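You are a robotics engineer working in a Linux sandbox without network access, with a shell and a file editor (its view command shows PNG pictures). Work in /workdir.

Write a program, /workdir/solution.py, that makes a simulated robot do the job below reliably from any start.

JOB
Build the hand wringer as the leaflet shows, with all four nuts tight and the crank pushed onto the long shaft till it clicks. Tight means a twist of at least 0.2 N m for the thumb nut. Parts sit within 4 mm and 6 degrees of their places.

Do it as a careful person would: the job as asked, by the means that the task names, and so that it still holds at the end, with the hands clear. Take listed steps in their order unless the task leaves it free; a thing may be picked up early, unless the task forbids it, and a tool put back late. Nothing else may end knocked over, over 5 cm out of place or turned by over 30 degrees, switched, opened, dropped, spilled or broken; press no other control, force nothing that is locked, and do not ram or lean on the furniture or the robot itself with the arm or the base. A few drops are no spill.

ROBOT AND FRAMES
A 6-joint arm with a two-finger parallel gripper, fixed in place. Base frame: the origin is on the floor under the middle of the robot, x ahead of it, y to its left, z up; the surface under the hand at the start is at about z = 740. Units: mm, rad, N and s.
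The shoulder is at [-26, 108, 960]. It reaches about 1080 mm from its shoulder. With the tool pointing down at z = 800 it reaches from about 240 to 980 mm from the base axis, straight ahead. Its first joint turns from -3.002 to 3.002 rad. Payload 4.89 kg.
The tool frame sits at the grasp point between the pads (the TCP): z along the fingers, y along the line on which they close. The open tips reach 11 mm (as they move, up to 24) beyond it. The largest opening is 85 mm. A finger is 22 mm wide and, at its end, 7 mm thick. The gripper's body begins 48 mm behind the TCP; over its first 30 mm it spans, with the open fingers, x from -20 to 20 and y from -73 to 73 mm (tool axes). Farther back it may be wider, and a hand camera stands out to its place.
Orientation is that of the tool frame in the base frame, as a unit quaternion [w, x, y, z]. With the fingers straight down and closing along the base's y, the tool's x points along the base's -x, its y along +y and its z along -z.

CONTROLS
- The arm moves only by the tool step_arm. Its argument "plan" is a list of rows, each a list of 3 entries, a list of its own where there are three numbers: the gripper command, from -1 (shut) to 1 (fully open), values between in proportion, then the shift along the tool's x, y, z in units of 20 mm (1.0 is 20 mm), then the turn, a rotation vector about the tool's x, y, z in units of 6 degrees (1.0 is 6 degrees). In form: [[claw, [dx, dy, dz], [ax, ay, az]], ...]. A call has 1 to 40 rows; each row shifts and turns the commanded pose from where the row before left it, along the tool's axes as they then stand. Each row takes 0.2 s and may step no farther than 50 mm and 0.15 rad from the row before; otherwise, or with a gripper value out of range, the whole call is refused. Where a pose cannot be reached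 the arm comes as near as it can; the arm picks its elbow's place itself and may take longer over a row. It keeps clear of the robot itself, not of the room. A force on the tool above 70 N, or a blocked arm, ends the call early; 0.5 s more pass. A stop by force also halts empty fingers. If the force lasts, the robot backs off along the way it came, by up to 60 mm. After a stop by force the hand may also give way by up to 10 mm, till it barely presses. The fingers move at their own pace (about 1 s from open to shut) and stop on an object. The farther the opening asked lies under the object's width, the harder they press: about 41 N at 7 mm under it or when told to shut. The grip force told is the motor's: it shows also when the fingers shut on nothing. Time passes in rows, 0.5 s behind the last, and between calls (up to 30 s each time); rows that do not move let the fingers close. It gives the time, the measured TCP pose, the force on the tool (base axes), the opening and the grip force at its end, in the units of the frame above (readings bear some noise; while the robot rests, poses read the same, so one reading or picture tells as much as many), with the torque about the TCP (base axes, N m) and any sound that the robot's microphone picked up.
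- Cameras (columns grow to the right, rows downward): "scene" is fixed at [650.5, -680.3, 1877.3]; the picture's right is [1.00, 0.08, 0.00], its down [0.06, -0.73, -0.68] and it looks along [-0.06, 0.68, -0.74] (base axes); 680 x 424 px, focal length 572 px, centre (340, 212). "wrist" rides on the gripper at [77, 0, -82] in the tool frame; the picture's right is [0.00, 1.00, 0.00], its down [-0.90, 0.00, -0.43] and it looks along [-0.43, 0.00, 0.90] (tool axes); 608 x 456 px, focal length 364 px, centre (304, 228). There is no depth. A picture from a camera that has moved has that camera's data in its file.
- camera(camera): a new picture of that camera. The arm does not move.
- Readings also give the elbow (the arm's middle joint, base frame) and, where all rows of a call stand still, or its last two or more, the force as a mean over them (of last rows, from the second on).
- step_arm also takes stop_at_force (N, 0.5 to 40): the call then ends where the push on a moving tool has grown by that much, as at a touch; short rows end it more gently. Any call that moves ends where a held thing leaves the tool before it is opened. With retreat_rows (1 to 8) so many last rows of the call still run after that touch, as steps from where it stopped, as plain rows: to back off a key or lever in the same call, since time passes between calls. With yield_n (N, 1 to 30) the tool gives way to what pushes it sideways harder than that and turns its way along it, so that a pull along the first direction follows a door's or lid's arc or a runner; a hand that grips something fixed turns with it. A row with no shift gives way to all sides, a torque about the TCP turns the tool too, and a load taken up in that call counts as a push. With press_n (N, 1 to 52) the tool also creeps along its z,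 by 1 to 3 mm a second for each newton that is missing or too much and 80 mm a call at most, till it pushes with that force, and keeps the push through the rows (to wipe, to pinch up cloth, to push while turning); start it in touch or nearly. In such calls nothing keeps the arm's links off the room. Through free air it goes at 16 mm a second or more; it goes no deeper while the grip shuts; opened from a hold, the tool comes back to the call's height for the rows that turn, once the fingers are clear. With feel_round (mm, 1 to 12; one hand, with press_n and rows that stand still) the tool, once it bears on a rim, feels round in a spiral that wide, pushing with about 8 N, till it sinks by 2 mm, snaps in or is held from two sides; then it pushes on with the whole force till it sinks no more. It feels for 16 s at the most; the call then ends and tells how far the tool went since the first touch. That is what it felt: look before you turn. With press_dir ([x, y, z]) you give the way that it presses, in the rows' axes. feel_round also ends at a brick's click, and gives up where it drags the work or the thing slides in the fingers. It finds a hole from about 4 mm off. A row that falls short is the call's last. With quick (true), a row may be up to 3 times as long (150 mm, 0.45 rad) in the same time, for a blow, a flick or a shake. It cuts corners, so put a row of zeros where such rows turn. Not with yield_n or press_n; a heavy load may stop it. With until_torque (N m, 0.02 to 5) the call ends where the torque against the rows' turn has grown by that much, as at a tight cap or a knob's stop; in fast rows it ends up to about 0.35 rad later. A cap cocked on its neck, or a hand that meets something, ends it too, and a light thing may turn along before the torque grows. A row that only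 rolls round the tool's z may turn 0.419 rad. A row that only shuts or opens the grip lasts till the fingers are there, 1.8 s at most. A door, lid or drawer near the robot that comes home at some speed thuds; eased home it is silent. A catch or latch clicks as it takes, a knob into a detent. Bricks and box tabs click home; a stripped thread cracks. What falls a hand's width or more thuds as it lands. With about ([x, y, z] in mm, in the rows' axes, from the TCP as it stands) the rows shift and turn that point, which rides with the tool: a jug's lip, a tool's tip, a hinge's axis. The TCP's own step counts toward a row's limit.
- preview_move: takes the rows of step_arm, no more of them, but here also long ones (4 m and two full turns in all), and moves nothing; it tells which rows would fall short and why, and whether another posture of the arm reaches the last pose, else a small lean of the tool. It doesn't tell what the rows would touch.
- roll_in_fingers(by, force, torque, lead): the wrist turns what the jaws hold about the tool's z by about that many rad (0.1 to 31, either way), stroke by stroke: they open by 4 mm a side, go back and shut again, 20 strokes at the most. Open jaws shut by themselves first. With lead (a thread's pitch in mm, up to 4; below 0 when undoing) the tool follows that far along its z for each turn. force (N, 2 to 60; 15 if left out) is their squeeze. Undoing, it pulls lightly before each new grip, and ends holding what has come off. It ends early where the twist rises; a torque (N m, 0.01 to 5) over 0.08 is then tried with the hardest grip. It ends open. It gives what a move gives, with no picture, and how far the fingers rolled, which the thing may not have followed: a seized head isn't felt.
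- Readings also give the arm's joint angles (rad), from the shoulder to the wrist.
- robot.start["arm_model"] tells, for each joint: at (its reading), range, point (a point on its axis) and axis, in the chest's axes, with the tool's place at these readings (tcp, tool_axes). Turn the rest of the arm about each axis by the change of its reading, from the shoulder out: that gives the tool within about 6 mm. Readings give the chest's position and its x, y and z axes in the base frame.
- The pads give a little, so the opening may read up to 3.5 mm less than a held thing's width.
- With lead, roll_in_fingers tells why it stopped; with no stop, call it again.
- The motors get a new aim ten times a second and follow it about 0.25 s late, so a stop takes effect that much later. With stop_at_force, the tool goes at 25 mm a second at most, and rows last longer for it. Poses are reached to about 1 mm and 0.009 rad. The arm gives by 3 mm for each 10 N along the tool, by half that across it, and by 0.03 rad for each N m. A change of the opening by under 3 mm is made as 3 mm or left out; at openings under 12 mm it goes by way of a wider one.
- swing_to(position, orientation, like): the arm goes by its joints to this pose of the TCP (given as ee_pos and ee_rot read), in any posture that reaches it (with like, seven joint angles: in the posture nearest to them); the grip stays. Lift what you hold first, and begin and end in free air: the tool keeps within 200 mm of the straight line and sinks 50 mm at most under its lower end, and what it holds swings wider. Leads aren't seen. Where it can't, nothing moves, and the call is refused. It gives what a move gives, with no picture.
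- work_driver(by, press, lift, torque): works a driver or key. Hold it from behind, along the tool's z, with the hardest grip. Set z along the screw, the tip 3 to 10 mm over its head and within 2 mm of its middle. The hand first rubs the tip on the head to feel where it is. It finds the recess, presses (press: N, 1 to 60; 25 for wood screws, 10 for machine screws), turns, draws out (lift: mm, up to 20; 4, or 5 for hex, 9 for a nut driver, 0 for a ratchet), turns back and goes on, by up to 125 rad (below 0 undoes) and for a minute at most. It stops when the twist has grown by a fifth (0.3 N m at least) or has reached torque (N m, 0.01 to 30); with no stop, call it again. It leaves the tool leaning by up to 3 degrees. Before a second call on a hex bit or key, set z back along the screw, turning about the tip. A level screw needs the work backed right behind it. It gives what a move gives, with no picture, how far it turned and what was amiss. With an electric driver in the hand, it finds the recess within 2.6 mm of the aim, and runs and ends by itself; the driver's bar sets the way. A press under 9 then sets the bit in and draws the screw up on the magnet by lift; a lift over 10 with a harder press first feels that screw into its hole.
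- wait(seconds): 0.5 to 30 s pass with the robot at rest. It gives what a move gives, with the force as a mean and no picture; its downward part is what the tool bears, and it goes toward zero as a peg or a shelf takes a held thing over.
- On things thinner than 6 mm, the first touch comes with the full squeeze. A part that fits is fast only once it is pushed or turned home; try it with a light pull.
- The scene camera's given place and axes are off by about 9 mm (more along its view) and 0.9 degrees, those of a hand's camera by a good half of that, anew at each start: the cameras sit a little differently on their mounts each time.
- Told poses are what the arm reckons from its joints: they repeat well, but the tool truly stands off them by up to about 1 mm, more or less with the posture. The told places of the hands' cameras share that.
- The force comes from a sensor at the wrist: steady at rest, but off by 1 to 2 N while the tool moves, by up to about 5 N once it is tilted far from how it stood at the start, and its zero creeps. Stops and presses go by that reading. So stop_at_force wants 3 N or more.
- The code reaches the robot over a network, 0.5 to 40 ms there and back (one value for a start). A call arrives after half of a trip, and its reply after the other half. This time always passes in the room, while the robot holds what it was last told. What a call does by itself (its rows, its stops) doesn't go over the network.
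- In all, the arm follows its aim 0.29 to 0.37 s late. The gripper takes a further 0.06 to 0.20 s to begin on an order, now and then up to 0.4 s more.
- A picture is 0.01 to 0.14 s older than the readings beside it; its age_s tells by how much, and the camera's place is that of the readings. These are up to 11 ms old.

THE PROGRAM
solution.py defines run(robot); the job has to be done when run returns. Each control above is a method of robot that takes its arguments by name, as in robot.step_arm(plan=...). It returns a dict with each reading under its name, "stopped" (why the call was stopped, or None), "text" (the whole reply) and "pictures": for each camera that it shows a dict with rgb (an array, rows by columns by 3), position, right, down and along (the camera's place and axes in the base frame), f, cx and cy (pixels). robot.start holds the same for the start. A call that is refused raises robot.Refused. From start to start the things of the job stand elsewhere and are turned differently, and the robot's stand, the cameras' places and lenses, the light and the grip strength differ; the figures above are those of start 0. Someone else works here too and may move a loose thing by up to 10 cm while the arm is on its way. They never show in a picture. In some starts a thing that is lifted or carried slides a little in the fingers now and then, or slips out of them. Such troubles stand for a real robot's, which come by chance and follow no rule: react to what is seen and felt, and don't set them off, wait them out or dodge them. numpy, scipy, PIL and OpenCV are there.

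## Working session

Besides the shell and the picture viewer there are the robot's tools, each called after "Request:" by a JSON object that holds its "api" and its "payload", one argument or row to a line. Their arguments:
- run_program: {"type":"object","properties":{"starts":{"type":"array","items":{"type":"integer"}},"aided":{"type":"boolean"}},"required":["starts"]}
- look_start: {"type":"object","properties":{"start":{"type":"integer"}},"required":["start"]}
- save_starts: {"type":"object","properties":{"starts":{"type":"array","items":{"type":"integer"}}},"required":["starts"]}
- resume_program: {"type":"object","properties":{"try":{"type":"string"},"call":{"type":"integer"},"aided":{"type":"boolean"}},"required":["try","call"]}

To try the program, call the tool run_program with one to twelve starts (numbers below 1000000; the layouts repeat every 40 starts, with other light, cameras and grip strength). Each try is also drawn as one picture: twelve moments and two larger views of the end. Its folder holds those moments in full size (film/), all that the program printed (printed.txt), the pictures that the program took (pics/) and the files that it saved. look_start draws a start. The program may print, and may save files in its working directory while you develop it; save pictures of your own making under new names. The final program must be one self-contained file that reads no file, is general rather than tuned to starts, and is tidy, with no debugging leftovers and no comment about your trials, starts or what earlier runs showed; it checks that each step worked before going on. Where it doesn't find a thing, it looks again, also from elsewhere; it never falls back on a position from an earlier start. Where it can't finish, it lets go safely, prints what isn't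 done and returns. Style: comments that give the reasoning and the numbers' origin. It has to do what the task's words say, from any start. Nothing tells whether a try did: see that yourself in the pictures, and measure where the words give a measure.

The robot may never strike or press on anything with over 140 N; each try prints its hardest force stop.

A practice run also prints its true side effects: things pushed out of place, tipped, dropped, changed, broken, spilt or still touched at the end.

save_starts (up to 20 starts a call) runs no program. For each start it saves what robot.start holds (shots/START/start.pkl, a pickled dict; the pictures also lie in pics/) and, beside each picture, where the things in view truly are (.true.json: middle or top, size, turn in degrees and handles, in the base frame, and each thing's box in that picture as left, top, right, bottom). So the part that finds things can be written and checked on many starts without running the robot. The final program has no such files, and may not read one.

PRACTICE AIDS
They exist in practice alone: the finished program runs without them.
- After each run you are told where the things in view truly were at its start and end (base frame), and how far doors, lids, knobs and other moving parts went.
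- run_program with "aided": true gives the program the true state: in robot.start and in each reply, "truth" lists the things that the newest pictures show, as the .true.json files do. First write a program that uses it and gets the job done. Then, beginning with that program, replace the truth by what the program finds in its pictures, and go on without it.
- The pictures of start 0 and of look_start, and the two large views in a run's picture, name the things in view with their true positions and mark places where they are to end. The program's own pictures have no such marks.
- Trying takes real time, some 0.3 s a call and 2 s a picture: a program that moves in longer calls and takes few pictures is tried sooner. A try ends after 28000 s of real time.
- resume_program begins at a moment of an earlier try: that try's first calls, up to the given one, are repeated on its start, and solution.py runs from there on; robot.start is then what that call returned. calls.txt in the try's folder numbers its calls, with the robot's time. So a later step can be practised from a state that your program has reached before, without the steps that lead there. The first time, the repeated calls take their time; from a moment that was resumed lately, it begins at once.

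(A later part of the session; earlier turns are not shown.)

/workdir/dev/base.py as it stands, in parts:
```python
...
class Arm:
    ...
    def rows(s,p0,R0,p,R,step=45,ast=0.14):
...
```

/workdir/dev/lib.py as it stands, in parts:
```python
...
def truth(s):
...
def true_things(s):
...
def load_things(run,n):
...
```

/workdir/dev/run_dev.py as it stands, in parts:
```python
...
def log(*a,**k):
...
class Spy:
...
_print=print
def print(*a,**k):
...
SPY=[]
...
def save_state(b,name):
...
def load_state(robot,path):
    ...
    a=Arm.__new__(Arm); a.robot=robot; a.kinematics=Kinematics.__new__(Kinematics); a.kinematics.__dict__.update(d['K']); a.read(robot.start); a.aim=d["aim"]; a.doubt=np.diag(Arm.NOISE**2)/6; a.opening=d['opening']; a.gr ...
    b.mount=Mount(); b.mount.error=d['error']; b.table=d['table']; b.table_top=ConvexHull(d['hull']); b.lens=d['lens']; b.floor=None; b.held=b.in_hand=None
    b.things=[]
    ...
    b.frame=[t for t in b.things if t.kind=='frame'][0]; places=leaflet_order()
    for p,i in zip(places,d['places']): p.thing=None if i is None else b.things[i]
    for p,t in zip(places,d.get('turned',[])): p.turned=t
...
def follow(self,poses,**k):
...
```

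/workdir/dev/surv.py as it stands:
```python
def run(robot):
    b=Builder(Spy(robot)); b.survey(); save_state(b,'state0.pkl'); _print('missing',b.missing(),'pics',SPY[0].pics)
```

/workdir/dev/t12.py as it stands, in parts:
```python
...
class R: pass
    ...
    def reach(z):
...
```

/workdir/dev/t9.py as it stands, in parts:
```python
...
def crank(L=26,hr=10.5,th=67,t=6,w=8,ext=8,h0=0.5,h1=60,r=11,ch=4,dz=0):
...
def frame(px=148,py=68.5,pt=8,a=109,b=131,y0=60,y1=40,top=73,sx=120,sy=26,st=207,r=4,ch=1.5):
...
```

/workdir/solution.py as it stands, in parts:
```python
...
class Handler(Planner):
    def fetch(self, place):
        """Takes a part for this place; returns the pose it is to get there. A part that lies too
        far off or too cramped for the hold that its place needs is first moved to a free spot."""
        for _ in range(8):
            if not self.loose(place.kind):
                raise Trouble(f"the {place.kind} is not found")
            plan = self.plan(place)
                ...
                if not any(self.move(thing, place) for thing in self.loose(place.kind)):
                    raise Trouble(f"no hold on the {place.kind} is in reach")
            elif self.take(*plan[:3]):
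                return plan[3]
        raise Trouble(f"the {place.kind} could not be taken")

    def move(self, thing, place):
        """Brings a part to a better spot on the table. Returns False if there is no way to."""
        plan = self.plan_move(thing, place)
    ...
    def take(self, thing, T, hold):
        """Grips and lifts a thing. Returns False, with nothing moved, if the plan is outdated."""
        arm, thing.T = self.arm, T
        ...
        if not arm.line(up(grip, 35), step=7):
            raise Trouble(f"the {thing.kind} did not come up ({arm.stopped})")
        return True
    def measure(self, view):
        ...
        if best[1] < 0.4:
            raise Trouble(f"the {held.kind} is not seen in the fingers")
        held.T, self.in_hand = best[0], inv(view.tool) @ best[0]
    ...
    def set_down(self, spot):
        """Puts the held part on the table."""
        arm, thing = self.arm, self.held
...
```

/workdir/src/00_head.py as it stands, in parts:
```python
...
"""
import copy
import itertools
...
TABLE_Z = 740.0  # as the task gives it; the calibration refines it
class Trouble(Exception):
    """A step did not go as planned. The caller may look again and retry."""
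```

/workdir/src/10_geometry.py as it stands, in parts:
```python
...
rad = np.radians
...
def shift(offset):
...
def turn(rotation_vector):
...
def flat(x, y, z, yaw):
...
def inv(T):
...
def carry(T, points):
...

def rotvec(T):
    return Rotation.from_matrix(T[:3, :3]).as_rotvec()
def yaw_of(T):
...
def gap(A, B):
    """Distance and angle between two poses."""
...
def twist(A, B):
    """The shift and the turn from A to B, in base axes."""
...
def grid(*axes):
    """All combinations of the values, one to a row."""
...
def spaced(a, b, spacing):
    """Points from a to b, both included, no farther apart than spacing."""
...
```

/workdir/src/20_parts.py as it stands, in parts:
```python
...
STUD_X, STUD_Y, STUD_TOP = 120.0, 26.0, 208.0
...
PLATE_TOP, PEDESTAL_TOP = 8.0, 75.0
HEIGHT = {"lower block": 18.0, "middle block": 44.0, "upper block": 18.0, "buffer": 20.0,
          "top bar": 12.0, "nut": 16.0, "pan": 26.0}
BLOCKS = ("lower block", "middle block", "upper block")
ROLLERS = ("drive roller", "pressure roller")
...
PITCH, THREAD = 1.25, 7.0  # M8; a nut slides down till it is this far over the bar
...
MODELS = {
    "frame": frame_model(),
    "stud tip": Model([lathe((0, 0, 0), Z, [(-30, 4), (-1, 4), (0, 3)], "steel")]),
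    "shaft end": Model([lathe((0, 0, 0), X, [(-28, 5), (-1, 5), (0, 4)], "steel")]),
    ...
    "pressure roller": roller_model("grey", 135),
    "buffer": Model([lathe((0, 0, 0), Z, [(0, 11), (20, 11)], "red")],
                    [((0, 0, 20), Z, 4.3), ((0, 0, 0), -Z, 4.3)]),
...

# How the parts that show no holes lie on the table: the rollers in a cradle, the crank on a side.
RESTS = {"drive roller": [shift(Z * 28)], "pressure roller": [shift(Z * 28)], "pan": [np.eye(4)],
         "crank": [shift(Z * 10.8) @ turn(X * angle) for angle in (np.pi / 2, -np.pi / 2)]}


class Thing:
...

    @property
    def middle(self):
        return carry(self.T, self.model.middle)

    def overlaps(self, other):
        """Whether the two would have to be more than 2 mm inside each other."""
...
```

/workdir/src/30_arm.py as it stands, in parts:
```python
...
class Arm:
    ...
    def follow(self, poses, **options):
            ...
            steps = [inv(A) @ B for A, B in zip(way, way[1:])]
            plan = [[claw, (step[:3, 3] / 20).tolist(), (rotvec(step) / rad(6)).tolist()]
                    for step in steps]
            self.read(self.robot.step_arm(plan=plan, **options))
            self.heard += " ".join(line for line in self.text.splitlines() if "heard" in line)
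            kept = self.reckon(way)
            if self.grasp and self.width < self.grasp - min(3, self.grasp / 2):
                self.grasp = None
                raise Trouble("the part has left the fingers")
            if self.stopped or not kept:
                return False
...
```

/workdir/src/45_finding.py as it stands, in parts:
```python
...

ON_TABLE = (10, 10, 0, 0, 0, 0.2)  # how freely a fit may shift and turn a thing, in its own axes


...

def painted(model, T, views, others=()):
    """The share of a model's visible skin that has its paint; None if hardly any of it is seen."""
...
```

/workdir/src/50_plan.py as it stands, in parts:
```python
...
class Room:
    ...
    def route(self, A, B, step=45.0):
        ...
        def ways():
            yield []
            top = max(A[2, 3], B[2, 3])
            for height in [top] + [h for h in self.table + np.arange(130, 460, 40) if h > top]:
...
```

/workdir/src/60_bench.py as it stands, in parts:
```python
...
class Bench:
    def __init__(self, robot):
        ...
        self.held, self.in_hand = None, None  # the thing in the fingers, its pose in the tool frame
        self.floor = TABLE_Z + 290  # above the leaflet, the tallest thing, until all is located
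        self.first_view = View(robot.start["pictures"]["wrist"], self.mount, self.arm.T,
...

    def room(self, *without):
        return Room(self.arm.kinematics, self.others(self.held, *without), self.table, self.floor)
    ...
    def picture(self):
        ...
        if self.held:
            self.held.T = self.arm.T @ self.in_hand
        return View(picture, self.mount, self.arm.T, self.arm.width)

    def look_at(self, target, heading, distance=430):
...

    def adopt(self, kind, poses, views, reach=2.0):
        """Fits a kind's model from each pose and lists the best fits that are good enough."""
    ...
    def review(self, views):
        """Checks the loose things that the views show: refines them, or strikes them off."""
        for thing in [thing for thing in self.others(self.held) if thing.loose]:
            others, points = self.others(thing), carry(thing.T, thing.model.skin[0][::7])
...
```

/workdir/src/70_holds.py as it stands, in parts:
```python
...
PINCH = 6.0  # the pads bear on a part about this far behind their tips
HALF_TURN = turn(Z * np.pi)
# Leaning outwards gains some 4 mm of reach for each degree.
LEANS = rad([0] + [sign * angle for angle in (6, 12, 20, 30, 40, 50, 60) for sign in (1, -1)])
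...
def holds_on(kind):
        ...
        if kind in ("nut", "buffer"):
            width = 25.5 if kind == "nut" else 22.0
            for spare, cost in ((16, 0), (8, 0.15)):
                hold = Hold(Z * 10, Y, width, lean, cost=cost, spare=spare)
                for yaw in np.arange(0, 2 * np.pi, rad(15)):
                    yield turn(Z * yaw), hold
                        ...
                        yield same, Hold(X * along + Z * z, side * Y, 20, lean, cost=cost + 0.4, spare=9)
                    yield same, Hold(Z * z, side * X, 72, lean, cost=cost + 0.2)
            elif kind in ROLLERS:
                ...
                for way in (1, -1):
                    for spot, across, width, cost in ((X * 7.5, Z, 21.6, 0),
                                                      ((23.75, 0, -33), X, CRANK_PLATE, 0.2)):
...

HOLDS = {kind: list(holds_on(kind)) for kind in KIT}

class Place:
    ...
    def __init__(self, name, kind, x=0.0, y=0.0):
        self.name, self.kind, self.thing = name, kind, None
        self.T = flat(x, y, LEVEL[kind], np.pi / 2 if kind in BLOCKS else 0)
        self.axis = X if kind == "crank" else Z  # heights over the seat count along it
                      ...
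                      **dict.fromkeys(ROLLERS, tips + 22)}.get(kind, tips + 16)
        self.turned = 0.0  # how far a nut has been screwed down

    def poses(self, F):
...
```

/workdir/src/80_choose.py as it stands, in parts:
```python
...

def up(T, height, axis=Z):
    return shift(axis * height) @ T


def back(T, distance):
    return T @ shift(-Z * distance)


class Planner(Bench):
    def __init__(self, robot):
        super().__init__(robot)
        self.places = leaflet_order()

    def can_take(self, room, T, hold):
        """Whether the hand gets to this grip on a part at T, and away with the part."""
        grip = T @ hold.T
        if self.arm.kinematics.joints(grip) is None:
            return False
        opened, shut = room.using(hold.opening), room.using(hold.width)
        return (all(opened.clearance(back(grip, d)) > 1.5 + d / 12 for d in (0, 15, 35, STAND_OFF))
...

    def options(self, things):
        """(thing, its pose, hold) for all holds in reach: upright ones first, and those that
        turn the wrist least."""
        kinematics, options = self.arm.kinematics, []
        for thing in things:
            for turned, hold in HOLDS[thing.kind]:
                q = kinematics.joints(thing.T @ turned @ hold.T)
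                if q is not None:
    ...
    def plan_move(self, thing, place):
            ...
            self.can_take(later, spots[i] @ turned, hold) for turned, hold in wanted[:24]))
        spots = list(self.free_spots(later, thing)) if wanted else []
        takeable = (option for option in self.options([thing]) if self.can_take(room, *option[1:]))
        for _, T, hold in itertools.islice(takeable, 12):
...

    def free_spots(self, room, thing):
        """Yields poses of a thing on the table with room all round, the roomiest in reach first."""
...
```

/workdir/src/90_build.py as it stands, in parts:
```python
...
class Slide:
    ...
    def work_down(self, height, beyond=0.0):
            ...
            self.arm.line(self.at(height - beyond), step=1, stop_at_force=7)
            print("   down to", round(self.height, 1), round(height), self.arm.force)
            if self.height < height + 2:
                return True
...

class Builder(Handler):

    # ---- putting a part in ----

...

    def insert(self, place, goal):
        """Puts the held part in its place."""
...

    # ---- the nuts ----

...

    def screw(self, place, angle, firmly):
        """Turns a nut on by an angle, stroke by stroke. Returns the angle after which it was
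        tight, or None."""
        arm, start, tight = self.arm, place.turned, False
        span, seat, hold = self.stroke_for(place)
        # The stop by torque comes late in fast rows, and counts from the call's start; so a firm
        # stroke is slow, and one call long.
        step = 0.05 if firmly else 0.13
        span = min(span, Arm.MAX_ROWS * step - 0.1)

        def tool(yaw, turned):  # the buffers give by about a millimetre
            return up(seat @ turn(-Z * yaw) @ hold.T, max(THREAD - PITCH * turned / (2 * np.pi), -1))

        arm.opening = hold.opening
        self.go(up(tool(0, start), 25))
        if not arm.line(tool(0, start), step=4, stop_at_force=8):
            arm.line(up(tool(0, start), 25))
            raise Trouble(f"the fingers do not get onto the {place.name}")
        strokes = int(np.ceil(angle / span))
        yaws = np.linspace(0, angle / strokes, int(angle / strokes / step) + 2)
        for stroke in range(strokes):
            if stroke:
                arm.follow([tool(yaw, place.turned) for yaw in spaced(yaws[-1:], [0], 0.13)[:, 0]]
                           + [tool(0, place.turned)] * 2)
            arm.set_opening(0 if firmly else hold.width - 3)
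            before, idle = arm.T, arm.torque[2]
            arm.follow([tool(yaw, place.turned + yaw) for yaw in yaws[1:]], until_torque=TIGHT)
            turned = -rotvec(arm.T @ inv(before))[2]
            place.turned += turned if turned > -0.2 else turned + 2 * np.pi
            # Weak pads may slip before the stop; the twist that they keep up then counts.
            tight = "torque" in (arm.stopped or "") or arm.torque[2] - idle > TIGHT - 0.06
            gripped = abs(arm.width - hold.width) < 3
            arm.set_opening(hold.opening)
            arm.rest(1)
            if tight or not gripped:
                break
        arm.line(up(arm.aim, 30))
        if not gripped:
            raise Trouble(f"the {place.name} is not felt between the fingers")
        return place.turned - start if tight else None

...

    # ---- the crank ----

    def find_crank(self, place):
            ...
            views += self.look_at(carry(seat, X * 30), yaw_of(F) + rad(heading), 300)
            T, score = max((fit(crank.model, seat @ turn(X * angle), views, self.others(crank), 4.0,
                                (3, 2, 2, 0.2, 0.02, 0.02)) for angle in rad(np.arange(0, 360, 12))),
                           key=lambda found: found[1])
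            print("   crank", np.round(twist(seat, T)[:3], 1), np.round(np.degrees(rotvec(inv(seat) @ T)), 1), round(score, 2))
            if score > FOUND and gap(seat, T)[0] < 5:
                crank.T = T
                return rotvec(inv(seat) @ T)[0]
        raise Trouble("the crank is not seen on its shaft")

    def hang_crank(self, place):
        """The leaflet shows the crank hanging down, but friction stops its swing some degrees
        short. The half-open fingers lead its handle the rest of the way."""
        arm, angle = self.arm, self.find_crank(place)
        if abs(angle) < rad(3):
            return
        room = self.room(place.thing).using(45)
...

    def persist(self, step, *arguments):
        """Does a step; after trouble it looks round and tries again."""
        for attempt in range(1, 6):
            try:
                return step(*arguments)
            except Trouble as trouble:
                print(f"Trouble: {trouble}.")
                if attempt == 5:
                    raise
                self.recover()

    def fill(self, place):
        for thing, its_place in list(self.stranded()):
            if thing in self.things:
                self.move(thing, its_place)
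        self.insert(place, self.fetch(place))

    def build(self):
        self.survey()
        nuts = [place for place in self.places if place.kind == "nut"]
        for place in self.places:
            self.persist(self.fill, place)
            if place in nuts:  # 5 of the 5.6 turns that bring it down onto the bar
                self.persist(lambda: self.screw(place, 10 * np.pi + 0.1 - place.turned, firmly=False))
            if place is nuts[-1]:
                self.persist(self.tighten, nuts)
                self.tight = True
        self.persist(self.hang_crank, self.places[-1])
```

```bash
cd /workdir && cp -r src src_022 && python - <<'EOF'
import re
def sub(path, old, new, count=1):
    s=open(path).read()
    assert s.count(old)>=1, (path, old[:60])
    assert count!=1 or s.count(old)==1, (path, old[:60], s.count(old))
    open(path,'w').write(s.replace(old,new))

# ---- head
sub('src/00_head.py','''may look again and retry."""''','''may look again and retry."""


class Slip(Trouble):
    """The held part has left the fingers."""''')

# ---- geometry
sub('src/10_geometry.py','''def rotvec(T):''','''def up(T, height, axis=Z):
    return shift(axis * height) @ T


def back(T, distance):
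    return T @ shift(-Z * distance)


def rotvec(T):''')
sub('src/80_choose.py','''def up(T, height, axis=Z):
    return shift(axis * height) @ T


def back(T, distance):
    return T @ shift(-Z * distance)


''','')

# ---- parts
sub('src/20_parts.py','[(0, 11), (20, 11)]','[(0, 10.7), (20, 10.7)]')
sub('src/20_parts.py','''# How the parts that show no holes lie on the table: the rollers in a cradle, the crank on a side.
RESTS = {"drive roller": [shift(Z * 28)], "pressure roller": [shift(Z * 28)], "pan": [np.eye(4)],
         "crank": [shift(Z * 10.8) @ turn(X * angle) for angle in (np.pi / 2, -np.pi / 2)]}
''','''# The turns about their x in which the small parts can stay after a fall. At 50 degrees a nut rests
# on the rims of its collar and its head.
TUMBLES = {**dict.fromkeys(BLOCKS + ("buffer",), rad([90])), "nut": rad([50, 90, 180])}


def lying(kind, tilt):
    """The pose of a part on a level at z = 0, turned about its x."""
    return up(turn(X * tilt), -carry(turn(X * tilt), MODELS[kind].corners)[:, 2].min())


def rests(kind, fallen):
    """The ways a part may lie. As laid out, the rollers are in a cradle and the crank on a side."""
    if kind == "crank":
        return [lying(kind, np.pi / 2), lying(kind, -np.pi / 2)]
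    if kind in ROLLERS:
        return [shift(Z * 28)] + [lying(kind, 0)] * fallen
    return [np.eye(4)] + [lying(kind, tilt) for tilt in TUMBLES.get(kind, []) if fallen]
''')
sub('src/20_parts.py','''    def overlaps(self, other):''','''    @property
    def tumbled(self):
        return self.kind in TUMBLES and self.T[2, 2] < np.cos(rad(30))

    def overlaps(self, other):''')

# ---- arm
sub('src/30_arm.py','''            plan = [[claw, (step[:3, 3] / 20).tolist(), (rotvec(step) / rad(6)).tolist()]
                    for step in steps]
            self.read(self.robot.step_arm(plan=plan, **options))
''','''            plan = [[claw, np.round(step[:3, 3] / 20, 7).tolist(),
                     np.round(rotvec(step) / rad(6), 7).tolist()] for step in steps]
            try:
                self.read(self.robot.step_arm(plan=plan, **options))
            except self.robot.Refused as refusal:
                raise Trouble(f"a move was refused ({refusal})") from None
''')
sub('src/30_arm.py','''            if self.grasp and self.width < self.grasp - min(3, self.grasp / 2):
                self.grasp = None
                raise Trouble("the part has left the fingers")
''','''            if self.grasp and ("left the tool" in self.text
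                               or self.width < self.grasp - min(3, self.grasp / 2)):
                self.grasp = None
                raise Slip("the part has left the fingers")
''')

# ---- finding
sub('src/45_finding.py','''ON_TABLE = (10, 10, 0, 0, 0, 0.2)  # how freely a fit may shift and turn a thing, in its own axes
''','''# How freely a fit may shift and turn a thing (mm and rad).
ON_TABLE, ANYHOW = (10, 10, 0, 0, 0, 0.2), (10, 10, 10, 0.2, 0.2, 0.2)
''')
sub('src/45_finding.py','''def painted(model''','''def best_of(fits):
    return max(fits, key=lambda found: found[1])


def painted(model''')

# ---- routes
sub('src/50_plan.py','''            yield []
            top''','''            # Longer ways pass over the height of any loose part, since one may have been moved.
            near = np.linalg.norm((A - B)[:2, 3]) < 40
            yield [] if near else [self.raised(T, self.table + 100) for T in (A, B)]
            top''')

# ---- bench
s=open('src/60_bench.py').read()
s=s[:s.index('    def adopt(')]+'''    def adopt(self, kind, poses, views, reach=2.0, fallen=False):
        """Fits a kind's model from each pose and lists the best fits that are good enough."""
        model, tall = MODELS[kind], [thing for thing in self.things if not thing.loose]
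        fits = [fit(model, T, views, tall, reach, axes=upright(T)) for T in poses]
        if fallen:  # it may lie on the frame's plate or on another part, if that fits clearly better
            fits += [(T, score - 0.06) for T, score in (
                fit(model, up(T, height), views, tall, reach, ANYHOW, upright(T))
                for T in poses for height in (0, PLATE_TOP))]
        count = len(self.things)
        for T, score in sorted(fits, key=lambda found: -found[1]):
            thing = Thing(kind, T)
            if score < FOUND or sum(other.kind == kind for other in self.things) >= KIT.get(kind, 1):
                break
            paint = painted(model, T, views, tall)
            if (paint is None or paint > 0.4) and not any(
                    thing.overlaps(other) for other in self.others(self.held) if other.kind != "cradle"):
                self.things.append(thing)
        return len(self.things) > count

    def search(self, views, area, fallen=False):
        """Looks for the missing parts in an area of the views."""
        for kind in sorted(self.missing(), key=lambda kind: kind == "pan"):  # it has only its lines
            poses = from_holes(kind, views, self.table) if kind in HOLED.values() else []
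            poses = [T for T in poses if all(gap(T, thing.T)[0] > 5 for thing in self.things)]
            for rest in rests(kind, fallen):
                poses += [T @ rest for T, score in sweep(probes_of(MODELS[kind], rest), views,
                                                         self.things, area, ALL_ROUND, 5) if score > 0.25]
            self.adopt(kind, poses, views, 5, fallen)

    def review(self, views):
        """Refines the loose things that the views show. Strikes off and returns those that are gone."""
        gone = []
        for thing in [thing for thing in self.others(self.held) if thing.loose]:
            others, points = self.others(thing), carry(thing.T, thing.model.skin[0][::7])
            if max(view.sees(points, others).mean() for view in views) > 0.45:
                T, score = fit(thing.model, thing.T, views, others, 2.0, axes=upright(thing.T))
                paint = painted(thing.model, T, views, others)  # unsure in the hand's own shade
                if score > FOUND + (-0.1 if paint is None or paint > 0.3 else 0.05):
                    thing.T = T
                else:
                    self.things.remove(thing)
                    gone.append(thing)
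        return gone

    def find_again(self, spot):
        """Looks at a spot from three sides, then everywhere, till no part is missing."""
        self.arm.opening = FULL_OPENING
        spot = np.r_[spot[:2], self.table]
        outwards = np.arctan2(*(spot - self.arm.kinematics.base)[1::-1])
        views = [view for heading in rad([-75, 0, 75])
                 for view in self.look_at(spot, outwards + heading, 340)]
        for spots in ([], SURVEY, SECOND_SURVEY):
            views += self.look_round(self.frame.T, spots)
            if views:
                self.review(views)
                self.search(views, self.work_area() if spots else (shift(spot), 220, 220), fallen=True)
                if not self.missing():
                    return
'''
open('src/60_bench.py','w').write(s)

# ---- holds
sub('src/70_holds.py','(X * 7.5, Z, 21.6, 0)','(X * 5.5, Z, 21.6, 0)')
sub('src/70_holds.py','''width = 25.5 if kind == "nut" else 22.0
            for spare, cost in ((16, 0), (8, 0.15)):
                hold = Hold(Z * 10, Y, width, lean, cost=cost, spare=spare)
''','''for spare, cost in ((16, 0), (8, 0.15)):
                hold = Hold(Z * 10, Y, LENGTH[kind], lean, cost=cost, spare=spare)
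''')
sub('src/70_holds.py','''HALF_TURN = turn(Z * np.pi)
''','''LENGTH = {**dict.fromkeys(BLOCKS, 72.0), "buffer": 22.0, "nut": 25.5}  # along the part's x
''')
sub('src/70_holds.py','side * X, 72, lean','side * X, LENGTH[kind], lean')
sub('src/70_holds.py','''HOLDS = {kind''','''def turning_holds(kind, before, after):
    """Yields the holds in which a part can be turned about its x from one tilt to another: the
    hand leans one way as it takes the part, and the other way as it sets it down."""
    for aside, side in itertools.product(rad([0, 10, -10, 20, -20]), (1, -1)):
        down = carry(turn(-X * ((before + after) / 2 + aside)), -Z)
        hold = Hold(Z * (HEIGHT[kind] / 2 + 2), side * X, LENGTH[kind], ground=-99, spare=12, down=down)
        tips = grid((-11, 11), [0], [tip_reach(hold.width)])
        while min(carry(lying(kind, tilt) @ hold.T, tips)[:, 2].min() for tilt in (before, after)) < 2:
            hold.T = back(hold.T, 0.5)
        yield hold


HOLDS = {kind''')
sub('src/70_holds.py','''        self.turned = 0.0  # how far a nut has been screwed down
''','''        # How far a nut has been screwed down, and the hand's yaw in which the pads lie flat on it.
        self.turned, self.flats = 0.0, None
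''')

# ---- choose
sub('src/80_choose.py','''        self.places = leaflet_order()
''','''        self.places = leaflet_order()
        self.failed = []  # the tool's poses in grips that did not work
''')
sub('src/80_choose.py','''        if self.arm.kinematics.joints(grip) is None:
            return False
''','''        if self.arm.kinematics.joints(grip) is None or any(
                np.all(np.less(gap(grip, failed), (3, 0.1))) for failed in self.failed):
            return False
''')
sub('src/80_choose.py','''    def options(self, things):
        """(thing, its pose, hold) for all holds in reach: upright ones first, and those that
        turn the wrist least."""
        kinematics, options = self.arm.kinematics, []
        for thing in things:
            for turned, hold in HOLDS[thing.kind]:
''','''    def options(self, things):
        """(thing, its pose, hold) for all holds in reach: upright ones first, and those that
        turn the wrist least."""
        kinematics, options = self.arm.kinematics, []
        for thing in things:
            for turned, hold in [] if thing.tumbled else HOLDS[thing.kind]:
''')
sub('src/80_choose.py','''        spots = list(self.free_spots(later, thing)) if wanted else []
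''','''        spots = list(self.free_spots(later, thing.model, thing.T)) if wanted else []
''')
s=open('src/80_choose.py').read()
s=s[:s.index('    def free_spots(')]+'''    def plan_righting(self, thing):
        """(thing, its pose, hold, spot) to turn a tumbled part a quarter towards upright, or else
        to bring it as it lies to where there is room for that; or None."""
        room, tilt = self.room(thing), np.arccos(np.clip(thing.T[2, 2], -1, 1))
        for after in (np.pi / 2 if tilt > rad(135) else 0, tilt):
            spots = list(self.free_spots(room, thing.model, turn(X * after)))
            for hold in turning_holds(thing.kind, tilt, after):
                if self.can_take(room, thing.T, hold):
                    for spot in spots:
                        if self.can_take(room, spot, hold):
                            return thing, thing.T, hold, spot
        return None

    def free_spots(self, room, model, T):
        """Yields poses on the table for a model that lies as in T, the roomiest in reach first."""
        spots = carry(self.frame.T, grid(np.arange(-450, 550, 25), np.arange(-320, 240, 25), [0]))
        edges = self.table_top.equations

        def inside(points):
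            return -(points[:, :2] @ edges[:, :2].T + edges[:, 2]).max(1)

        spare = np.minimum(room.tree.query(spots + Z * 10)[0], inside(spots) + 40)
        out = np.linalg.norm((spots - self.arm.kinematics.base)[:, :2], axis=1)
        cost = np.maximum(abs(out - 620) - 120, 0) / 4 - np.minimum(spare, model.size + 70)
        resting = shift((*-carry(T, model.middle)[:2], -carry(T, model.corners)[:, 2].min())) @ T
        for i in np.argsort(cost)[:80]:
            for yaw in np.arange(0, 2 * np.pi, rad(30)):
                spot = flat(*spots[i], yaw) @ resting
                skin = carry(spot, model.skin[0][::5])
                if inside(skin).min() > 0 and room.tree.query(skin, distance_upper_bound=20)[0].min() > 15:
                    yield spot
'''
open('src/80_choose.py','w').write(s)
EOF
cat > src/85_handle.py <<'EOF'
# --------------------------------------------------------------------------------------------
# Taking parts and putting them down
# --------------------------------------------------------------------------------------------

# How far a part may sit from where it was gripped (tool axes): as a rule by the arm's millimetre.
# If it slides, it goes along the pads and turns between them, but hardly any other way.
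AS_GRIPPED, SLID = (1, 0.5, 1, 0.01, 0.015, 0.01), (4, 0.5, 4, 0.01, 0.1, 0.01)


class Handler(Planner):
    def fetch(self, place):
        """Takes a part for this place; returns the pose it is to get there. A part that lies too
        far off or too cramped for the hold that its place needs is first moved to a free spot."""
        for _ in range(8):
            if not self.loose(place.kind):
                raise Trouble(f"the {place.kind} is not found")
            plan = self.plan(place)
            if plan is None:
                if not any(self.move(thing, place) for thing in self.loose(place.kind)):
                    raise Trouble(f"no hold on the {place.kind} is in reach")
            elif self.take(*plan[:3]):
                return plan[3]
        raise Trouble(f"the {place.kind} could not be taken")

    def move(self, thing, place):
        """Brings a part to a better spot on the table. Returns False if there is no way to."""
        plan = self.plan_righting(thing) if thing.tumbled else self.plan_move(thing, place)
        if plan is not None and self.take(*plan[:3]):
            self.set_down(plan[3])
        return plan is not None

    def take(self, thing, T, hold):
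        """Grips and lifts a thing. Returns False, with nothing moved, if the plan is outdated."""
        arm, thing.T = self.arm, T
        arm.opening = hold.opening
        self.go(back(T @ hold.T, STAND_OFF))
        gone = self.review([self.picture()])
        if gone:
            self.find_again(gone[0].middle)
            return False
        if not self.can_take(self.room(thing), thing.T, hold) and gap(T, thing.T)[0] > 1:
            return False
        grip = thing.T @ hold.T
        arm.line(back(grip, 30))
        if not (arm.line(grip, step=4, stop_at_force=8) and self.shut_on(thing, hold)):
            arm.line(back(grip, STAND_OFF))
            self.failed.append(grip)
            raise Trouble(f"the fingers did not get hold of the {thing.kind}")
        if not arm.line(up(grip, 35), step=7):
            raise Trouble(f"the {thing.kind} did not come up ({arm.stopped})")
        return True

    def shut_on(self, thing, hold):
        """Shuts the fingers, and opens them again unless they stop at the thing's width."""
        arm = self.arm
        arm.set_opening(max(hold.width - 9, 0))  # the full squeeze
        arm.rest()
        # Rubber gives by 4 mm; on nothing, the fingers go on to the opening asked.
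        if not max(hold.width - 6, 0.8) < arm.width < hold.width + 2.5:
            arm.set_opening(hold.opening)
            return False
        self.held, self.hold, self.lay = thing, hold, thing.T
        self.in_hand, arm.grasp = inv(arm.T) @ thing.T, arm.width
        return True

    def measure(self, view):
        """Finds how the held part sits in the fingers."""
        held = self.held
        pads = view.tool @ shift(Z * (tip_reach(self.hold.width) - PINCH))

        def fitted(swing, reach, freedom):
            T = pads @ turn(Y * swing) @ inv(pads) @ held.T
            return fit(held.model, T, [view], (), reach, freedom, inv(T) @ pads)

        # One view tells little along its line of sight, so a slide has to fit clearly better.
        T, score = fitted(0, 1.5, AS_GRIPPED)
        for swing in rad([0, 6, -6, 13, -13, 20, -20, 28, -28]):
            if swing == 0 or score < 0.62:
                T, score = best_of([(T, score + 0.04), fitted(swing, 3.0, SLID)])
        if score < 0.44:
            raise Trouble(f"the {held.kind} is not seen in the fingers")
        held.T, self.in_hand = T, inv(view.tool) @ T

    def let_go(self, spare=10):
        self.arm.set_opening(min(self.hold.width + spare, FULL_OPENING))
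        self.arm.rest(2)
        self.held, self.in_hand = None, None

    def set_down(self, spot):
        """Puts the held part on the table."""
        arm, thing = self.arm, self.held
        self.go(up(spot @ inv(self.in_hand), 35))
        with contextlib.suppress(Trouble):  # the table is felt in any case
            self.measure(self.picture())
        tool = spot @ inv(self.in_hand)
        if arm.line(up(tool, 8), step=6, stop_at_force=6):
            arm.line(up(tool, -3), step=1, stop_at_force=4)
        thing.T = spot
        self.let_go(self.hold.opening - self.hold.width)
        arm.line(back(arm.aim, 45))

    def put_aside(self):
        """Puts the held part on any free spot, lying as it did before it was taken."""
        room = self.room()
        hand = room.using(self.hold.opening)
        for spot in self.free_spots(room, self.held.model, self.lay):
            if all(hand.clearance(up(spot @ inv(self.in_hand), h)) > 1.5 for h in (0, 35)):
                return self.set_down(spot)
        raise Trouble(f"there is no free spot for the {self.held.kind}")

    def free_hand(self):
        """After trouble: puts a part that is still held on the table, or strikes off a fallen one."""
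        if self.held and self.arm.grasp:
            with contextlib.suppress(Slip):
                self.put_aside()
        if self.held:
            self.things.remove(self.held)
            self.held, self.in_hand = None, None
            self.arm.line(up(self.arm.aim, 40), step=8, stop_at_force=10)
EOF
sed -i 's/^import copy$/import contextlib\nimport copy/' src/00_head.py
```

```text
(no output)
```

```bash
cd /workdir && python - <<'EOF'
import re,glob
for f in sorted(glob.glob('runs/022*/log.txt')):
    L=open(f).read().split('\n'); out=[]
    for i,l in enumerate(L):
        if 'until_torque' in l and 'step 3' in l:
            mz=lambda s: float(re.search(r'M \[(.*?)\]',s)[1].split()[2])
            w=re.search(r' w ([\d.]+) ([\d.]+)',l)
            if float(w[2])>25:
                r=re.search(r'stopped in row (\d+)',l)
                out.append(f"{mz(L[i-1]):+.2f}>{mz(l):+.2f}"+(f"@{r[1]}" if r else ''))
    print(f,' '.join(out[:70]))
EOF
grep -n "#599\|#598\|#600" runs/022_start2/calls.txt | cut -c1-200; sed -n 597,601p runs/022_start2/calls.txt | cut -c1-250
```

```text
runs/022_start1/log.txt +0.00>+0.05 +0.00>+0.05 -0.01>+0.04 +0.01>+0.04 -0.01>+0.04 -0.01>+0.03 -0.01>+0.03 +0.02>+0.03 +0.01>+0.05 +0.01>+0.04 +0.03>-0.06@32 +0.02>-0.18@28 +0.00>+0.05 +0.01>+0.03 +0.02>+0.10 +0.03>+0.33 +0.03>+0.33 +0.03>-0.13@3 +0.02>-0.31@14 +0.01>+0.04 +0.00>+0.11 +0.04>-0.16@11 -0.02>-0.17@3 +0.12>-0.35@16 +0.01>-0.25@19 +0.04>-0.14@16 +0.12>-0.18@3 +0.04>-0.26@18 -0.05>-0.21@6 +0.11>+0.06@3 +0.10>-0.13@3 +0.09>+0.05@19 -0.01>-0.27@8 +0.07>-0.16@3 -0.05>-0.16@3 +0.01>-0.08@2 -0.05>-0.31@9
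runs/022_start2/log.txt -0.02>+0.01 -0.02>-0.01 -0.02>+0.01 -0.03>+0.00 -0.02>+0.01 -0.02>+0.00 -0.01>+0.01 -0.02>+0.01 -0.02>+0.00 -0.03>-0.01 -0.02>+0.10 -0.07>-0.01 -0.03>+0.01 -0.03>+0.11 -0.01>+0.00 -0.02>+0.07 -0.01>-0.14@11 -0.05>-0.23@11 -0.03>-0.32@26 +0.02>-0.09@6 -0.05>-0.35@9 -0.03>-0.40@22 +0.06>-0.34@11 -0.11>-0.30@6 -0.10>-0.34@10 -0.05>-0.35@7 -0.06>-0.42@12 -0.09>-0.37@7 -0.10>-0.35@10 -0.09>-0.27@7 -0.06>-0.41@13 -0.08>-0.41@8 +0.05>-0.40@11 -0.04>-0.23@7 -0.04>-0.21@3 -0.07>-0.40@8
runs/022_start3/log.txt 
runs/022_start7/log.txt +0.06>+0.04 +0.04>+0.05 +0.04>+0.04 +0.02>+0.08 +0.06>+0.07 +0.05>+0.09 +0.02>+0.04 +0.06>+0.06 +0.05>+0.18 +0.06>-0.05@10 +0.05>+0.20 +0.06>-0.15@18 +0.04>+0.03 +0.04>+0.21 +0.06>-0.02@28 +0.03>-0.14@11 +0.07>-0.04@11 +0.05>-0.09@12 +0.04>-0.06@16 +0.07>-0.08@12 +0.03>-0.08@14 +0.03>-0.12@13 +0.12>+0.11@4 +0.05>-0.06@12 +0.09>-0.05@16 +0.06>+0.02@13 -0.10>-0.09@4 +0.05>-0.05@12 +0.04>-0.02@16 +0.01>+0.02@14 -0.06>-0.11@4 +0.03>-0.11@12 +0.11>-0.01@16 +0.08>+0.00@14 -0.04>-0.15@4 +0.03>-0.03@12 +0.08>+0.01@16 +0.09>-0.03@14 -0.09>-0.08@5 +0.07>-0.05@12 +0.12>-0.02@16 +0.09>+0.00@15 -0.05>-0.06@5 +0.05>-0.10@12 +0.10>+0.01@3 +0.11>-0.01@15 -0.01>-0.06@5 +0.13>-0.04@12 +0.14>+0.02@3 +0.09>+0.02@15 +0.00>+0.01@5 +0.05>-0.05@12 +0.15>+0.01@3 +0.09>-0.03@3 -0.03>-0.05@5 +0.03>-0.03@13 +0.12>+0.01@3 +0.10>-0.03@15 +0.02>-0.08@5 +0.10>-0.08@12 +0.13>+0.04@16 +0.08>+0.05@16 +0.01>-0.06@5 +0.09>-0.05@13 +0.10>+0.01@3 +0.28>+0.49 +0.12>+0.02@17 +0.03>-0.09@5 +0.06>-0.10@12 +0.07>+0.02@16
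597 1708.5 s step_arm
598 1710.0 s step_arm
599 1714.3 s step_arm
600 1715.6 s step_arm
601 1716.5 s step_arm
```

```bash
cd /workdir && python - <<'EOF'
def sub(path, old, new):
    s=open(path).read()
    assert s.count(old)==1, (path, old[:60], s.count(old))
    open(path,'w').write(s.replace(old,new))
B='src/60_bench.py'
sub(B,'''        self.floor = TABLE_Z''','''        self.lost_at = None  # where a part was last known that has not been looked for since
        self.floor = TABLE_Z''')
sub(B,'''    def room(self, *without):''','''    def strike_off(self, thing):
        self.things.remove(thing)
        self.lost_at = thing.middle

    def room(self, *without):''')
sub(B,'''        """Refines the loose things that the views show. Strikes off and returns those that are gone."""
        gone = []
''','''        """Checks the loose things that the views show: refines them, or strikes them off."""
''')
sub(B,'''                    self.things.remove(thing)
                    gone.append(thing)
        return gone
''','''                    self.strike_off(thing)
''')
s=open(B).read()
s=s[:s.index('    def find_again(')]+'''    def find_again(self):
        """Looks from three sides where a part was lost, then everywhere, till none is missing."""
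        self.arm.opening = FULL_OPENING
        views, area = [], self.work_area()
        if self.lost_at is not None:
            spot = np.r_[self.lost_at[:2], self.table]
            outwards, area = np.arctan2(*(spot - self.arm.kinematics.base)[1::-1]), (shift(spot), 220, 220)
            for heading in rad([-75, 0, 75]):
                views += self.look_at(spot, outwards + heading, 340)
        for spots in ([], SURVEY, SECOND_SURVEY):
            views += self.look_round(self.frame.T, spots)
            if views:
                self.review(views)
                self.search(views, self.work_area() if spots else area, fallen=True)
            if not self.missing():
                break
        self.lost_at = None
'''
open(B,'w').write(s)

H='src/85_handle.py'
s=open(H).read()
a=s.index('    def fetch('); b=s.index('    def move(')
s=s[:a]+'''    def fetch(self, place):
        """Takes a part for this place; returns the pose it is to get there. A part that lies too
        far off or too cramped for the hold that its place needs is first moved to a free spot,
        and so is one that the growing stack would put out of reach."""
        for _ in range(14):
            if self.lost_at is not None or not self.loose(place.kind):
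                self.find_again()
            if not self.loose(place.kind):
                raise Trouble(f"the {place.kind} is not found")
            if any(self.move(thing, its_place) for thing, its_place in self.stranded()):
                continue
            plan = self.plan(place)
            if plan is not None:
                if self.take(*plan[:3]):
                    return plan[3]
            elif not any(self.move(thing, place) for thing in self.loose(place.kind)):
                raise Trouble(f"no hold on the {place.kind} is in reach")
        raise Trouble(f"the {place.kind} could not be taken")

'''+s[b:]
open(H,'w').write(s)
sub(H,'''        gone = self.review([self.picture()])
        if gone:
            self.find_again(gone[0].middle)
            return False
        if not self.can_take(self.room(thing), thing.T, hold) and gap(T, thing.T)[0] > 1:
            return False
''','''        self.review([self.picture()])
        if thing not in self.things or (
                gap(T, thing.T)[0] > 1 and not self.can_take(self.room(thing), thing.T, hold)):
            return False
''')
sub(H,'''            self.failed.append(grip)
''','''            self.failed.append(grip)
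            self.strike_off(thing)
''')
sub(H,'''        T, score = fitted(0, 1.5, AS_GRIPPED)
        for swing in rad([0, 6, -6, 13, -13, 20, -20, 28, -28]):
            if swing == 0 or score < 0.62:
                T, score = best_of([(T, score + 0.04), fitted(swing, 3.0, SLID)])
        if score < 0.44:
''','''        T, score = fitted(0, 1.5, AS_GRIPPED)
        score += 0.04
        for swing in rad([0, 6, -6, 13, -13, 20, -20, 28, -28]):
            if swing == 0 or score < 0.64:
                T, score = best_of([(T, score), fitted(swing, 3.0, SLID)])
        if score < 0.42:
''')
sub(H,'''            self.things.remove(self.held)
''','''            self.held.T = self.arm.T @ self.in_hand
            self.strike_off(self.held)
''')

U='src/90_build.py'
sub(U,'''            print("   down to", round(self.height, 1), round(height), self.arm.force)
''','')
s=open(U).read()
a=s.index('    def insert('); b=s.index('    # ---- the nuts ----')
s=s[:a]+'''    def put_on(self, place, goal):
        """Brings the held part onto its seat, lets go and draws back. Returns the way it went."""
        arm = self.arm
        for _ in range(3):
            slide = self.sight(place, goal)
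            arm.line(slide.at(place.above), step=10)
            try:
                if (slide.click_home() if place.kind == "crank"
                        else slide.lower(place.ledges, self.lowest(place, slide.seated))):
                    break
                arm.line(slide.at(place.above), step=5)
            except Slip:  # it may well have dropped into its place; the check will tell
                if place.kind == "crank":
                    raise
                break
        else:
            raise Trouble(f"the {place.name} does not go on")
        self.held.T = self.frame.T @ place.T if place.kind == "crank" else goal  # a crank swings down
        self.let_go()
        arm.line(back(self.way_out(place, slide.seated), 10), step=12)
        return slide

    def is_seated(self, place, thing, goal):
        """Finds a part that was put in, on its seat or stuck on the way there."""
        seat, views = up(goal, THREAD * (place.kind == "nut")), [self.picture()]
        for heading in (50, -50, None):
            heights = [0] if heading else np.arange(0, place.above - 10, 5)
            T, score = best_of(fit(thing.model, up(seat, height), views, self.others(thing), 2.0,
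                                   (2, 2, 5, 0.03, 0.03, 0.03)) for height in heights)
            # The task allows 4 mm and 6 degrees, and the frame is located to about 1 mm.
            if score > FOUND and gap(seat, T)[0] < 3 and gap(seat, T)[1] < rad(4):
                thing.T = goal
                return True
            if heading:
                views += self.look_at(seat[:3, 3], yaw_of(self.frame.T) + rad(90 + heading), 300)
        if score < FOUND - 0.1:
            self.strike_off(thing)
            raise Trouble(f"the {place.name} is not at its place")
        thing.T = T
        return False

    def take_back(self, place, thing, slide):
        """Grips a part that has stuck and lifts it off again, if the fingers get at it."""
        arm, offset = self.arm, twist(slide.part.T, thing.T)[:3]
        offset[2] = max(offset[2], self.lowest(place, slide.seated))
        above = shift(offset * (1, 1, 0)) @ slide.at(place.above)
        arm.opening = self.hold.width + 10
        self.go(above)
        if arm.line(shift(offset) @ slide.seated, step=3, stop_at_force=8):
            self.shut_on(thing, self.hold)
        arm.line(above, step=5)

    def fill(self, place):
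        """Fetches a part and puts it in its place, anew if it does not come down on its seat."""
        goal = self.fetch(place)
        thing = self.held
        for attempt in range(3):
            if self.held:
                slide = self.put_on(place, goal)
            # The crank has clicked; it is looked at when it has swung out.
            place.done = place.kind == "crank" or self.is_seated(place, thing, goal)
            if place.done or attempt == 2:  # then the parts that follow may still press it down
                break
            self.take_back(place, thing, slide)
        thing.loose, place.thing = False, thing

'''+s[b:]
a=s.index('    def screw('); b=s.index('    # ---- the crank ----')
s=s[:a]+'''    def screw(self, place, angle, firmly):
        """Turns a nut on by an angle, stroke by stroke. Returns the angle after which it was
        tight, or None."""
        arm, start = self.arm, place.turned
        span, seat, hold = self.stroke_for(place)
        if firmly and place.flats is not None:
            # The pads find a flat every 45 degrees. Begun on one, the hand's turn is the nut's.
            skip = (yaw_of(seat @ hold.T) - place.flats) % rad(45)
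            if span - skip > rad(30):
                span, seat = span - skip, seat @ turn(-Z * skip)
        # A pure roll may be three times as fast as other rows. But the stop by torque comes late
        # in fast rows, and counts from the call's start; so a firm stroke is slow, and one call long.
        fast = 0.13 if hold.lean else 0.39
        step = 0.07 if firmly else fast
        strokes = int(np.ceil(angle / min(span, (Arm.MAX_ROWS - 4) * step)))

        def way(first, last, step):  # the buffers give by about a millimetre
            height = max(THREAD - PITCH * place.turned / (2 * np.pi), -1)
            return [up(seat @ turn(-Z * yaw) @ hold.T, height)
                    for yaw in np.r_[spaced([first], [last], step)[:, 0], last]]

        arm.opening, grip = hold.opening, way(0, 0, step)[0]
        self.go(up(grip, 25))
        if not arm.line(grip, step=4, stop_at_force=8):
            arm.line(up(grip, 25))
            raise Trouble(f"the fingers do not get onto the {place.name}")
        for stroke in range(strokes):
            if stroke:
                arm.follow(way(angle / strokes, 0, fast))
            arm.set_opening(0 if firmly else hold.width - 3)
            before, idle = arm.T, arm.torque[2]
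            arm.follow(way(0, angle / strokes, step), until_torque=TIGHT)
            turned = -rotvec(arm.T @ inv(before))[2]
            place.turned += turned if turned > -0.2 else turned + 2 * np.pi
            # Weak pads may slip before the stop; the twist that they keep up then counts.
            tight = "torque" in (arm.stopped or "") or arm.torque[2] - idle > TIGHT - 0.06
            place.flats = yaw_of(arm.T) + rad(10) * tight  # less the pads' give
            gripped = abs(arm.width - hold.width) < 3
            arm.set_opening(hold.opening)
            if tight or not gripped:
                break
        arm.line(up(arm.aim, 30))
        if not gripped:
            raise Trouble(f"the {place.name} is not felt between the fingers")
        return place.turned - start if tight else None

    def tighten(self, nuts):
        """Goes round crosswise, under half a turn at a time, until no nut gives any more: each
        one that is tightened presses the buffer together and so eases its neighbour."""
        firm_rounds = 0
        for _ in range(16):
            angles = [self.screw(place, 2.5, firmly=True) for place in nuts]
            firm_rounds = 0 if None in angles else firm_rounds + 1
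            if firm_rounds > 4 or (firm_rounds > 1 and max(angles) < rad(22)):
                self.tight = True
                return
        raise Trouble("the nuts do not get tight")

'''+s[b:]
a=s.index('    def persist(')
s=s[:a]+'''    def persist(self, step, *arguments):
        """Does a step; after trouble it frees the hand and tries again."""
        for attempt in range(1, 7):
            try:
                return step(*arguments)
            except Trouble as trouble:
                if attempt == 6:
                    raise
                print(f"Trying again, since {trouble}.")
                self.free_hand()

    def run_down(self, place):
        """5 of the 5.6 or more turns that bring a nut down onto the bar."""
        self.screw(place, max(10 * np.pi - place.turned, 0.1), firmly=False)

    def build(self):
        self.persist(self.survey)
        nuts = [place for place in self.places if place.kind == "nut"]
        for place in self.places:
            self.persist(self.fill, place)
            if place in nuts:
                self.persist(self.run_down, place)
            if place is nuts[-1]:
                self.persist(self.tighten, nuts)
        self.persist(self.hang_crank, self.places[-1])

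    def withdraw(self):
        """Lets go of what is held, on the table or else on what lies below, and takes the hand up."""
        arm = self.arm
        with contextlib.suppress(Trouble):
            self.free_hand()
        with contextlib.suppress(Trouble):
            if self.held:
                arm.line(up(arm.aim, self.table - arm.aim[2, 3]), step=3, stop_at_force=5)
                self.let_go()
                arm.line(back(arm.aim, 45))
            self.go(self.room().raised(arm.aim, self.table + STUD_TOP + 100))

    def undone(self):
        return ([f"the {place.name} is not in its place" for place in self.places if not place.done]
                + ["the nuts are not tight"] * (not self.tight))
'''
open(U,'w').write(s)
sub(U,'''class Builder(Handler):
''','''class Builder(Handler):
    tight = False  # whether all four nuts are
''')
sub(U,'''            print("   crank", np.round(twist(seat, T)[:3], 1), np.round(np.degrees(rotvec(inv(seat) @ T)), 1), round(score, 2))
            if score > FOUND and gap(seat, T)[0] < 5:
                crank.T = T
                return rotvec(inv(seat) @ T)[0]
        raise''','''            if score > FOUND and gap(seat, T)[0] < 5:
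                crank.T, angle = T, rotvec(inv(seat) @ T)[0]
                place.done = abs(angle) < rad(5)
                return angle
        place.done = False
        raise''')
sub(U,'''            T, score = max((fit(crank.model, seat @ turn(X * angle), views, self.others(crank), 4.0,
                                (3, 2, 2, 0.2, 0.02, 0.02)) for angle in rad(np.arange(0, 360, 12))),
                           key=lambda found: found[1])
''','''            T, score = best_of(fit(crank.model, seat @ turn(X * angle), views, self.others(crank), 4.0,
                                   (3, 2, 2, 0.2, 0.02, 0.02)) for angle in rad(np.arange(0, 360, 12)))
''')
sub(U,'''                self.find_crank(place)
                return
''','''                if abs(self.find_crank(place)) > rad(4):
                    raise Trouble("the crank does not hang straight down")
                return
''')
sub('src/70_holds.py','''        self.name, self.kind, self.thing = name, kind, None
''','''        self.name, self.kind = name, kind
        self.thing, self.done = None, False  # the part that was put in; whether it was seen to sit
''')
open('src/99_run.py','w').write('''def run(robot):
    builder = Builder(robot)
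    try:
        builder.build()
    except Trouble as trouble:
        print(f"Stopping, since {trouble}.")
    builder.withdraw()
    undone = builder.undone()
    print("Not done: " + "; ".join(undone) + "." if undone else "The wringer is built.")
''')

# ---- dev hooks
D='dev/run_dev.py'
sub(D,"b.held=b.in_hand=None","b.held=b.in_hand=b.lost_at=None; b.failed=[]")
sub(D,"p.thing=None if i is None else b.things[i]","p.thing=None if i is None else b.things[i]; p.done=i is not None")
open(D,'a').write('''
_seated=Builder.is_seated; _best=best_of; LAST=[None]
def best_of(f):
    LAST[0]=_best(f); return LAST[0]
def is_seated(self,place,thing,goal):
    seat=up(goal,THREAD*(place.kind=='nut')); n=self.robot.pics
    try: r=_seated(self,place,thing,goal)
    finally:
        T,s=LAST[0]; log('   check',place.name,np.round(twist(seat,T)[:3],1),np.round(np.degrees(twist(seat,T)[3:]),1),round(s,2),'views',self.robot.pics-n)
    if not r: print('not seated',place.name,np.round(twist(seat,T)[:3],1),round(np.degrees(gap(seat,T)[1]),1),round(s,2))
    return r
Builder.is_seated=is_seated
_screw=Builder.screw
def screw(self,place,angle,firmly):
    r=_screw(self,place,angle,firmly); log('   screw',place.name,r and round(np.degrees(r)),round(place.turned/2/np.pi,2)); return r
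Builder.screw=screw
_fc=Builder.find_crank
def find_crank(self,place):
    try: return _fc(self,place)
    finally:
        T,s=LAST[0]; seat=self.frame.T@place.T; print('crank',np.round((inv(seat)@T)[:3,3],1),round(np.degrees(rotvec(inv(seat)@T)[0]),1),round(s,2))
Builder.find_crank=find_crank
_measure=Builder.measure
def measure(self,view):
    T0=self.held.T; _measure(self,view); T=self.held.T
    log('   MEASURE',self.held.kind,np.round(view.tool[:3,:3].T@(T[:3,3]-T0[:3,3]),1),np.round(np.degrees(view.tool[:3,:3].T@rotvec(T@inv(T0))),1),round(LAST[0][1],2))
Builder.measure=measure
_wiggle=Slide.wiggle
def wiggle(self,radius):
    log('   WIGGLE',self.part.kind,radius,round(self.height,1)); _wiggle(self,radius)
Slide.wiggle=wiggle
_fa=Bench.find_again
def find_again(self):
    m=self.missing(); old=list(self.things); n=self.robot.pics; _fa(self)
    new=[(t.kind,np.round((inv(self.frame.T)@t.T)[:3,3]).tolist(),round(np.degrees(np.arccos(min(t.T[2,2],1))))) for t in self.things if t not in old]
    print('looked for',m,'pics',n+1,self.robot.pics,'found',new,'missing',self.missing())
Bench.find_again=find_again
''')
open('dev/surv.py','w').write('''def run(robot):
    b=Builder(Spy(robot)); b.survey(); save_state(b,'state0.pkl'); _print('missing',b.missing(),'pics',SPY[0].pics)
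''')
EOF
./build.sh dev/run_dev.py dev/surv.py && grep -n "HALF_TURN\|RESTS\|IN_FINGERS\|recover" src/*
```

```text
2253 solution.py
```

```bash
cd /workdir && ls shots | wc -l && cat > dev/t19.py <<'EOF'
from lib import *
j=list(truth(2)); 
print({k:(v if k!='things' else len(v)) for k,v in j[0].items()})
print([t for t in j[0]['things'] if 'crank' in t['name']]); print(sorted(set(t['name'] for jj in j for t in jj['things'])))
for s in (1,2,3,7):
    th=load_things(f'022_start{s}',0); tr=true_things(s)
    for t in th:
        if t.kind in('crank','frame','leaflet','pan','top bar','drive roller'):
            c=[(k,c,y) for k,c,y in tr if t.kind in k]
            if c: 
                k,c,y=c[0]; print(s,t.kind,np.round(carry(inv(t.T),c),1),round((y-np.degrees(yaw_of(t.T)))%360,1),np.round(t.T[2,:3],1))
            else: print(s,t.kind,'none',np.round((inv([x for x in th if x.kind=='frame'][0].T)@t.T)[:3,3]))
import collections
for s in range(40):
    c=collections.Counter(k for k,_,_ in true_things(s)); m=[k for k in KIT if c[k]<KIT[k]]
    if m: print(s,m,end='; ')
EOF
python dev/t19.py
```

```text
40
{'time_s': 0.0, 'things': 16}
[]
['drip pan', 'drive roller', 'lower bearing block', 'middle bearing block', 'pressure roller', 'rubber buffer', 'thumb nut', 'top bar', 'upper bearing block']
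1 top bar [-0.1 -1.2  6.8] 0.0 [0. 0. 1.]
1 frame none [0. 0. 0.]
1 drive roller [14.6  1.5  0.8] 90.4 [0. 0. 1.]
1 crank none [ 223. -146.   11.]
1 pan [ 0.6  1.1 13.8] 179.6 [0. 0. 1.]
1 leaflet none [-241.  189.    0.]
2 top bar [-0.6 -0.3  7.2] 0.0 [0. 0. 1.]
2 frame none [0. 0. 0.]
2 drive roller [14.1  0.5  1.2] 89.4 [0. 0. 1.]
2 crank none [320. -76.  11.]
2 pan [ 0.2  0.5 14.2] 180.0 [0. 0. 1.]
2 leaflet none [-384.  180.    0.]
3 top bar [0.4 0.7 6.3] 0.3 [0. 0. 1.]
3 frame none [0. 0. 0.]
3 drive roller [13.4 -0.9  0.3] 90.2 [0. 0. 1.]
3 crank none [300. -23.  11.]
3 pan [-0.9 -0.1 13.3] 360.0 [0. 0. 1.]
3 leaflet none [-383.  209.    0.]
7 top bar [-1.6 -2.   5.8] 180.3 [0. 0. 1.]
7 frame none [0. 0. 0.]
7 drive roller [11.7 -1.5 -0.2] 89.8 [0. 0. 1.]
7 crank none [287.  20.  11.]
7 pan [-1.3  3.4 12.8] 359.6 [0. 0. 1.]
7 leaflet none [-441.  204.    0.]
0 ['crank']; 1 ['crank']; 2 ['crank']; 3 ['crank']; 4 ['crank']; 5 ['crank']; 6 ['crank']; 7 ['crank']; 8 ['crank']; 9 ['crank']; 10 ['crank']; 11 ['crank']; 12 ['crank']; 13 ['crank']; 14 ['crank']; 15 ['crank']; 16 ['crank']; 17 ['crank']; 18 ['crank']; 19 ['crank']; 20 ['crank']; 21 ['crank']; 22 ['crank']; 23 ['crank']; 24 ['crank']; 25 ['crank']; 26 ['crank']; 27 ['crank']; 28 ['crank']; 29 ['crank']; 30 ['crank']; 31 ['crank']; 32 ['crank']; 33 ['crank']; 34 ['crank']; 35 ['crank']; 36 ['crank']; 37 ['crank']; 38 ['crank']; 39 ['crank']; 
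```

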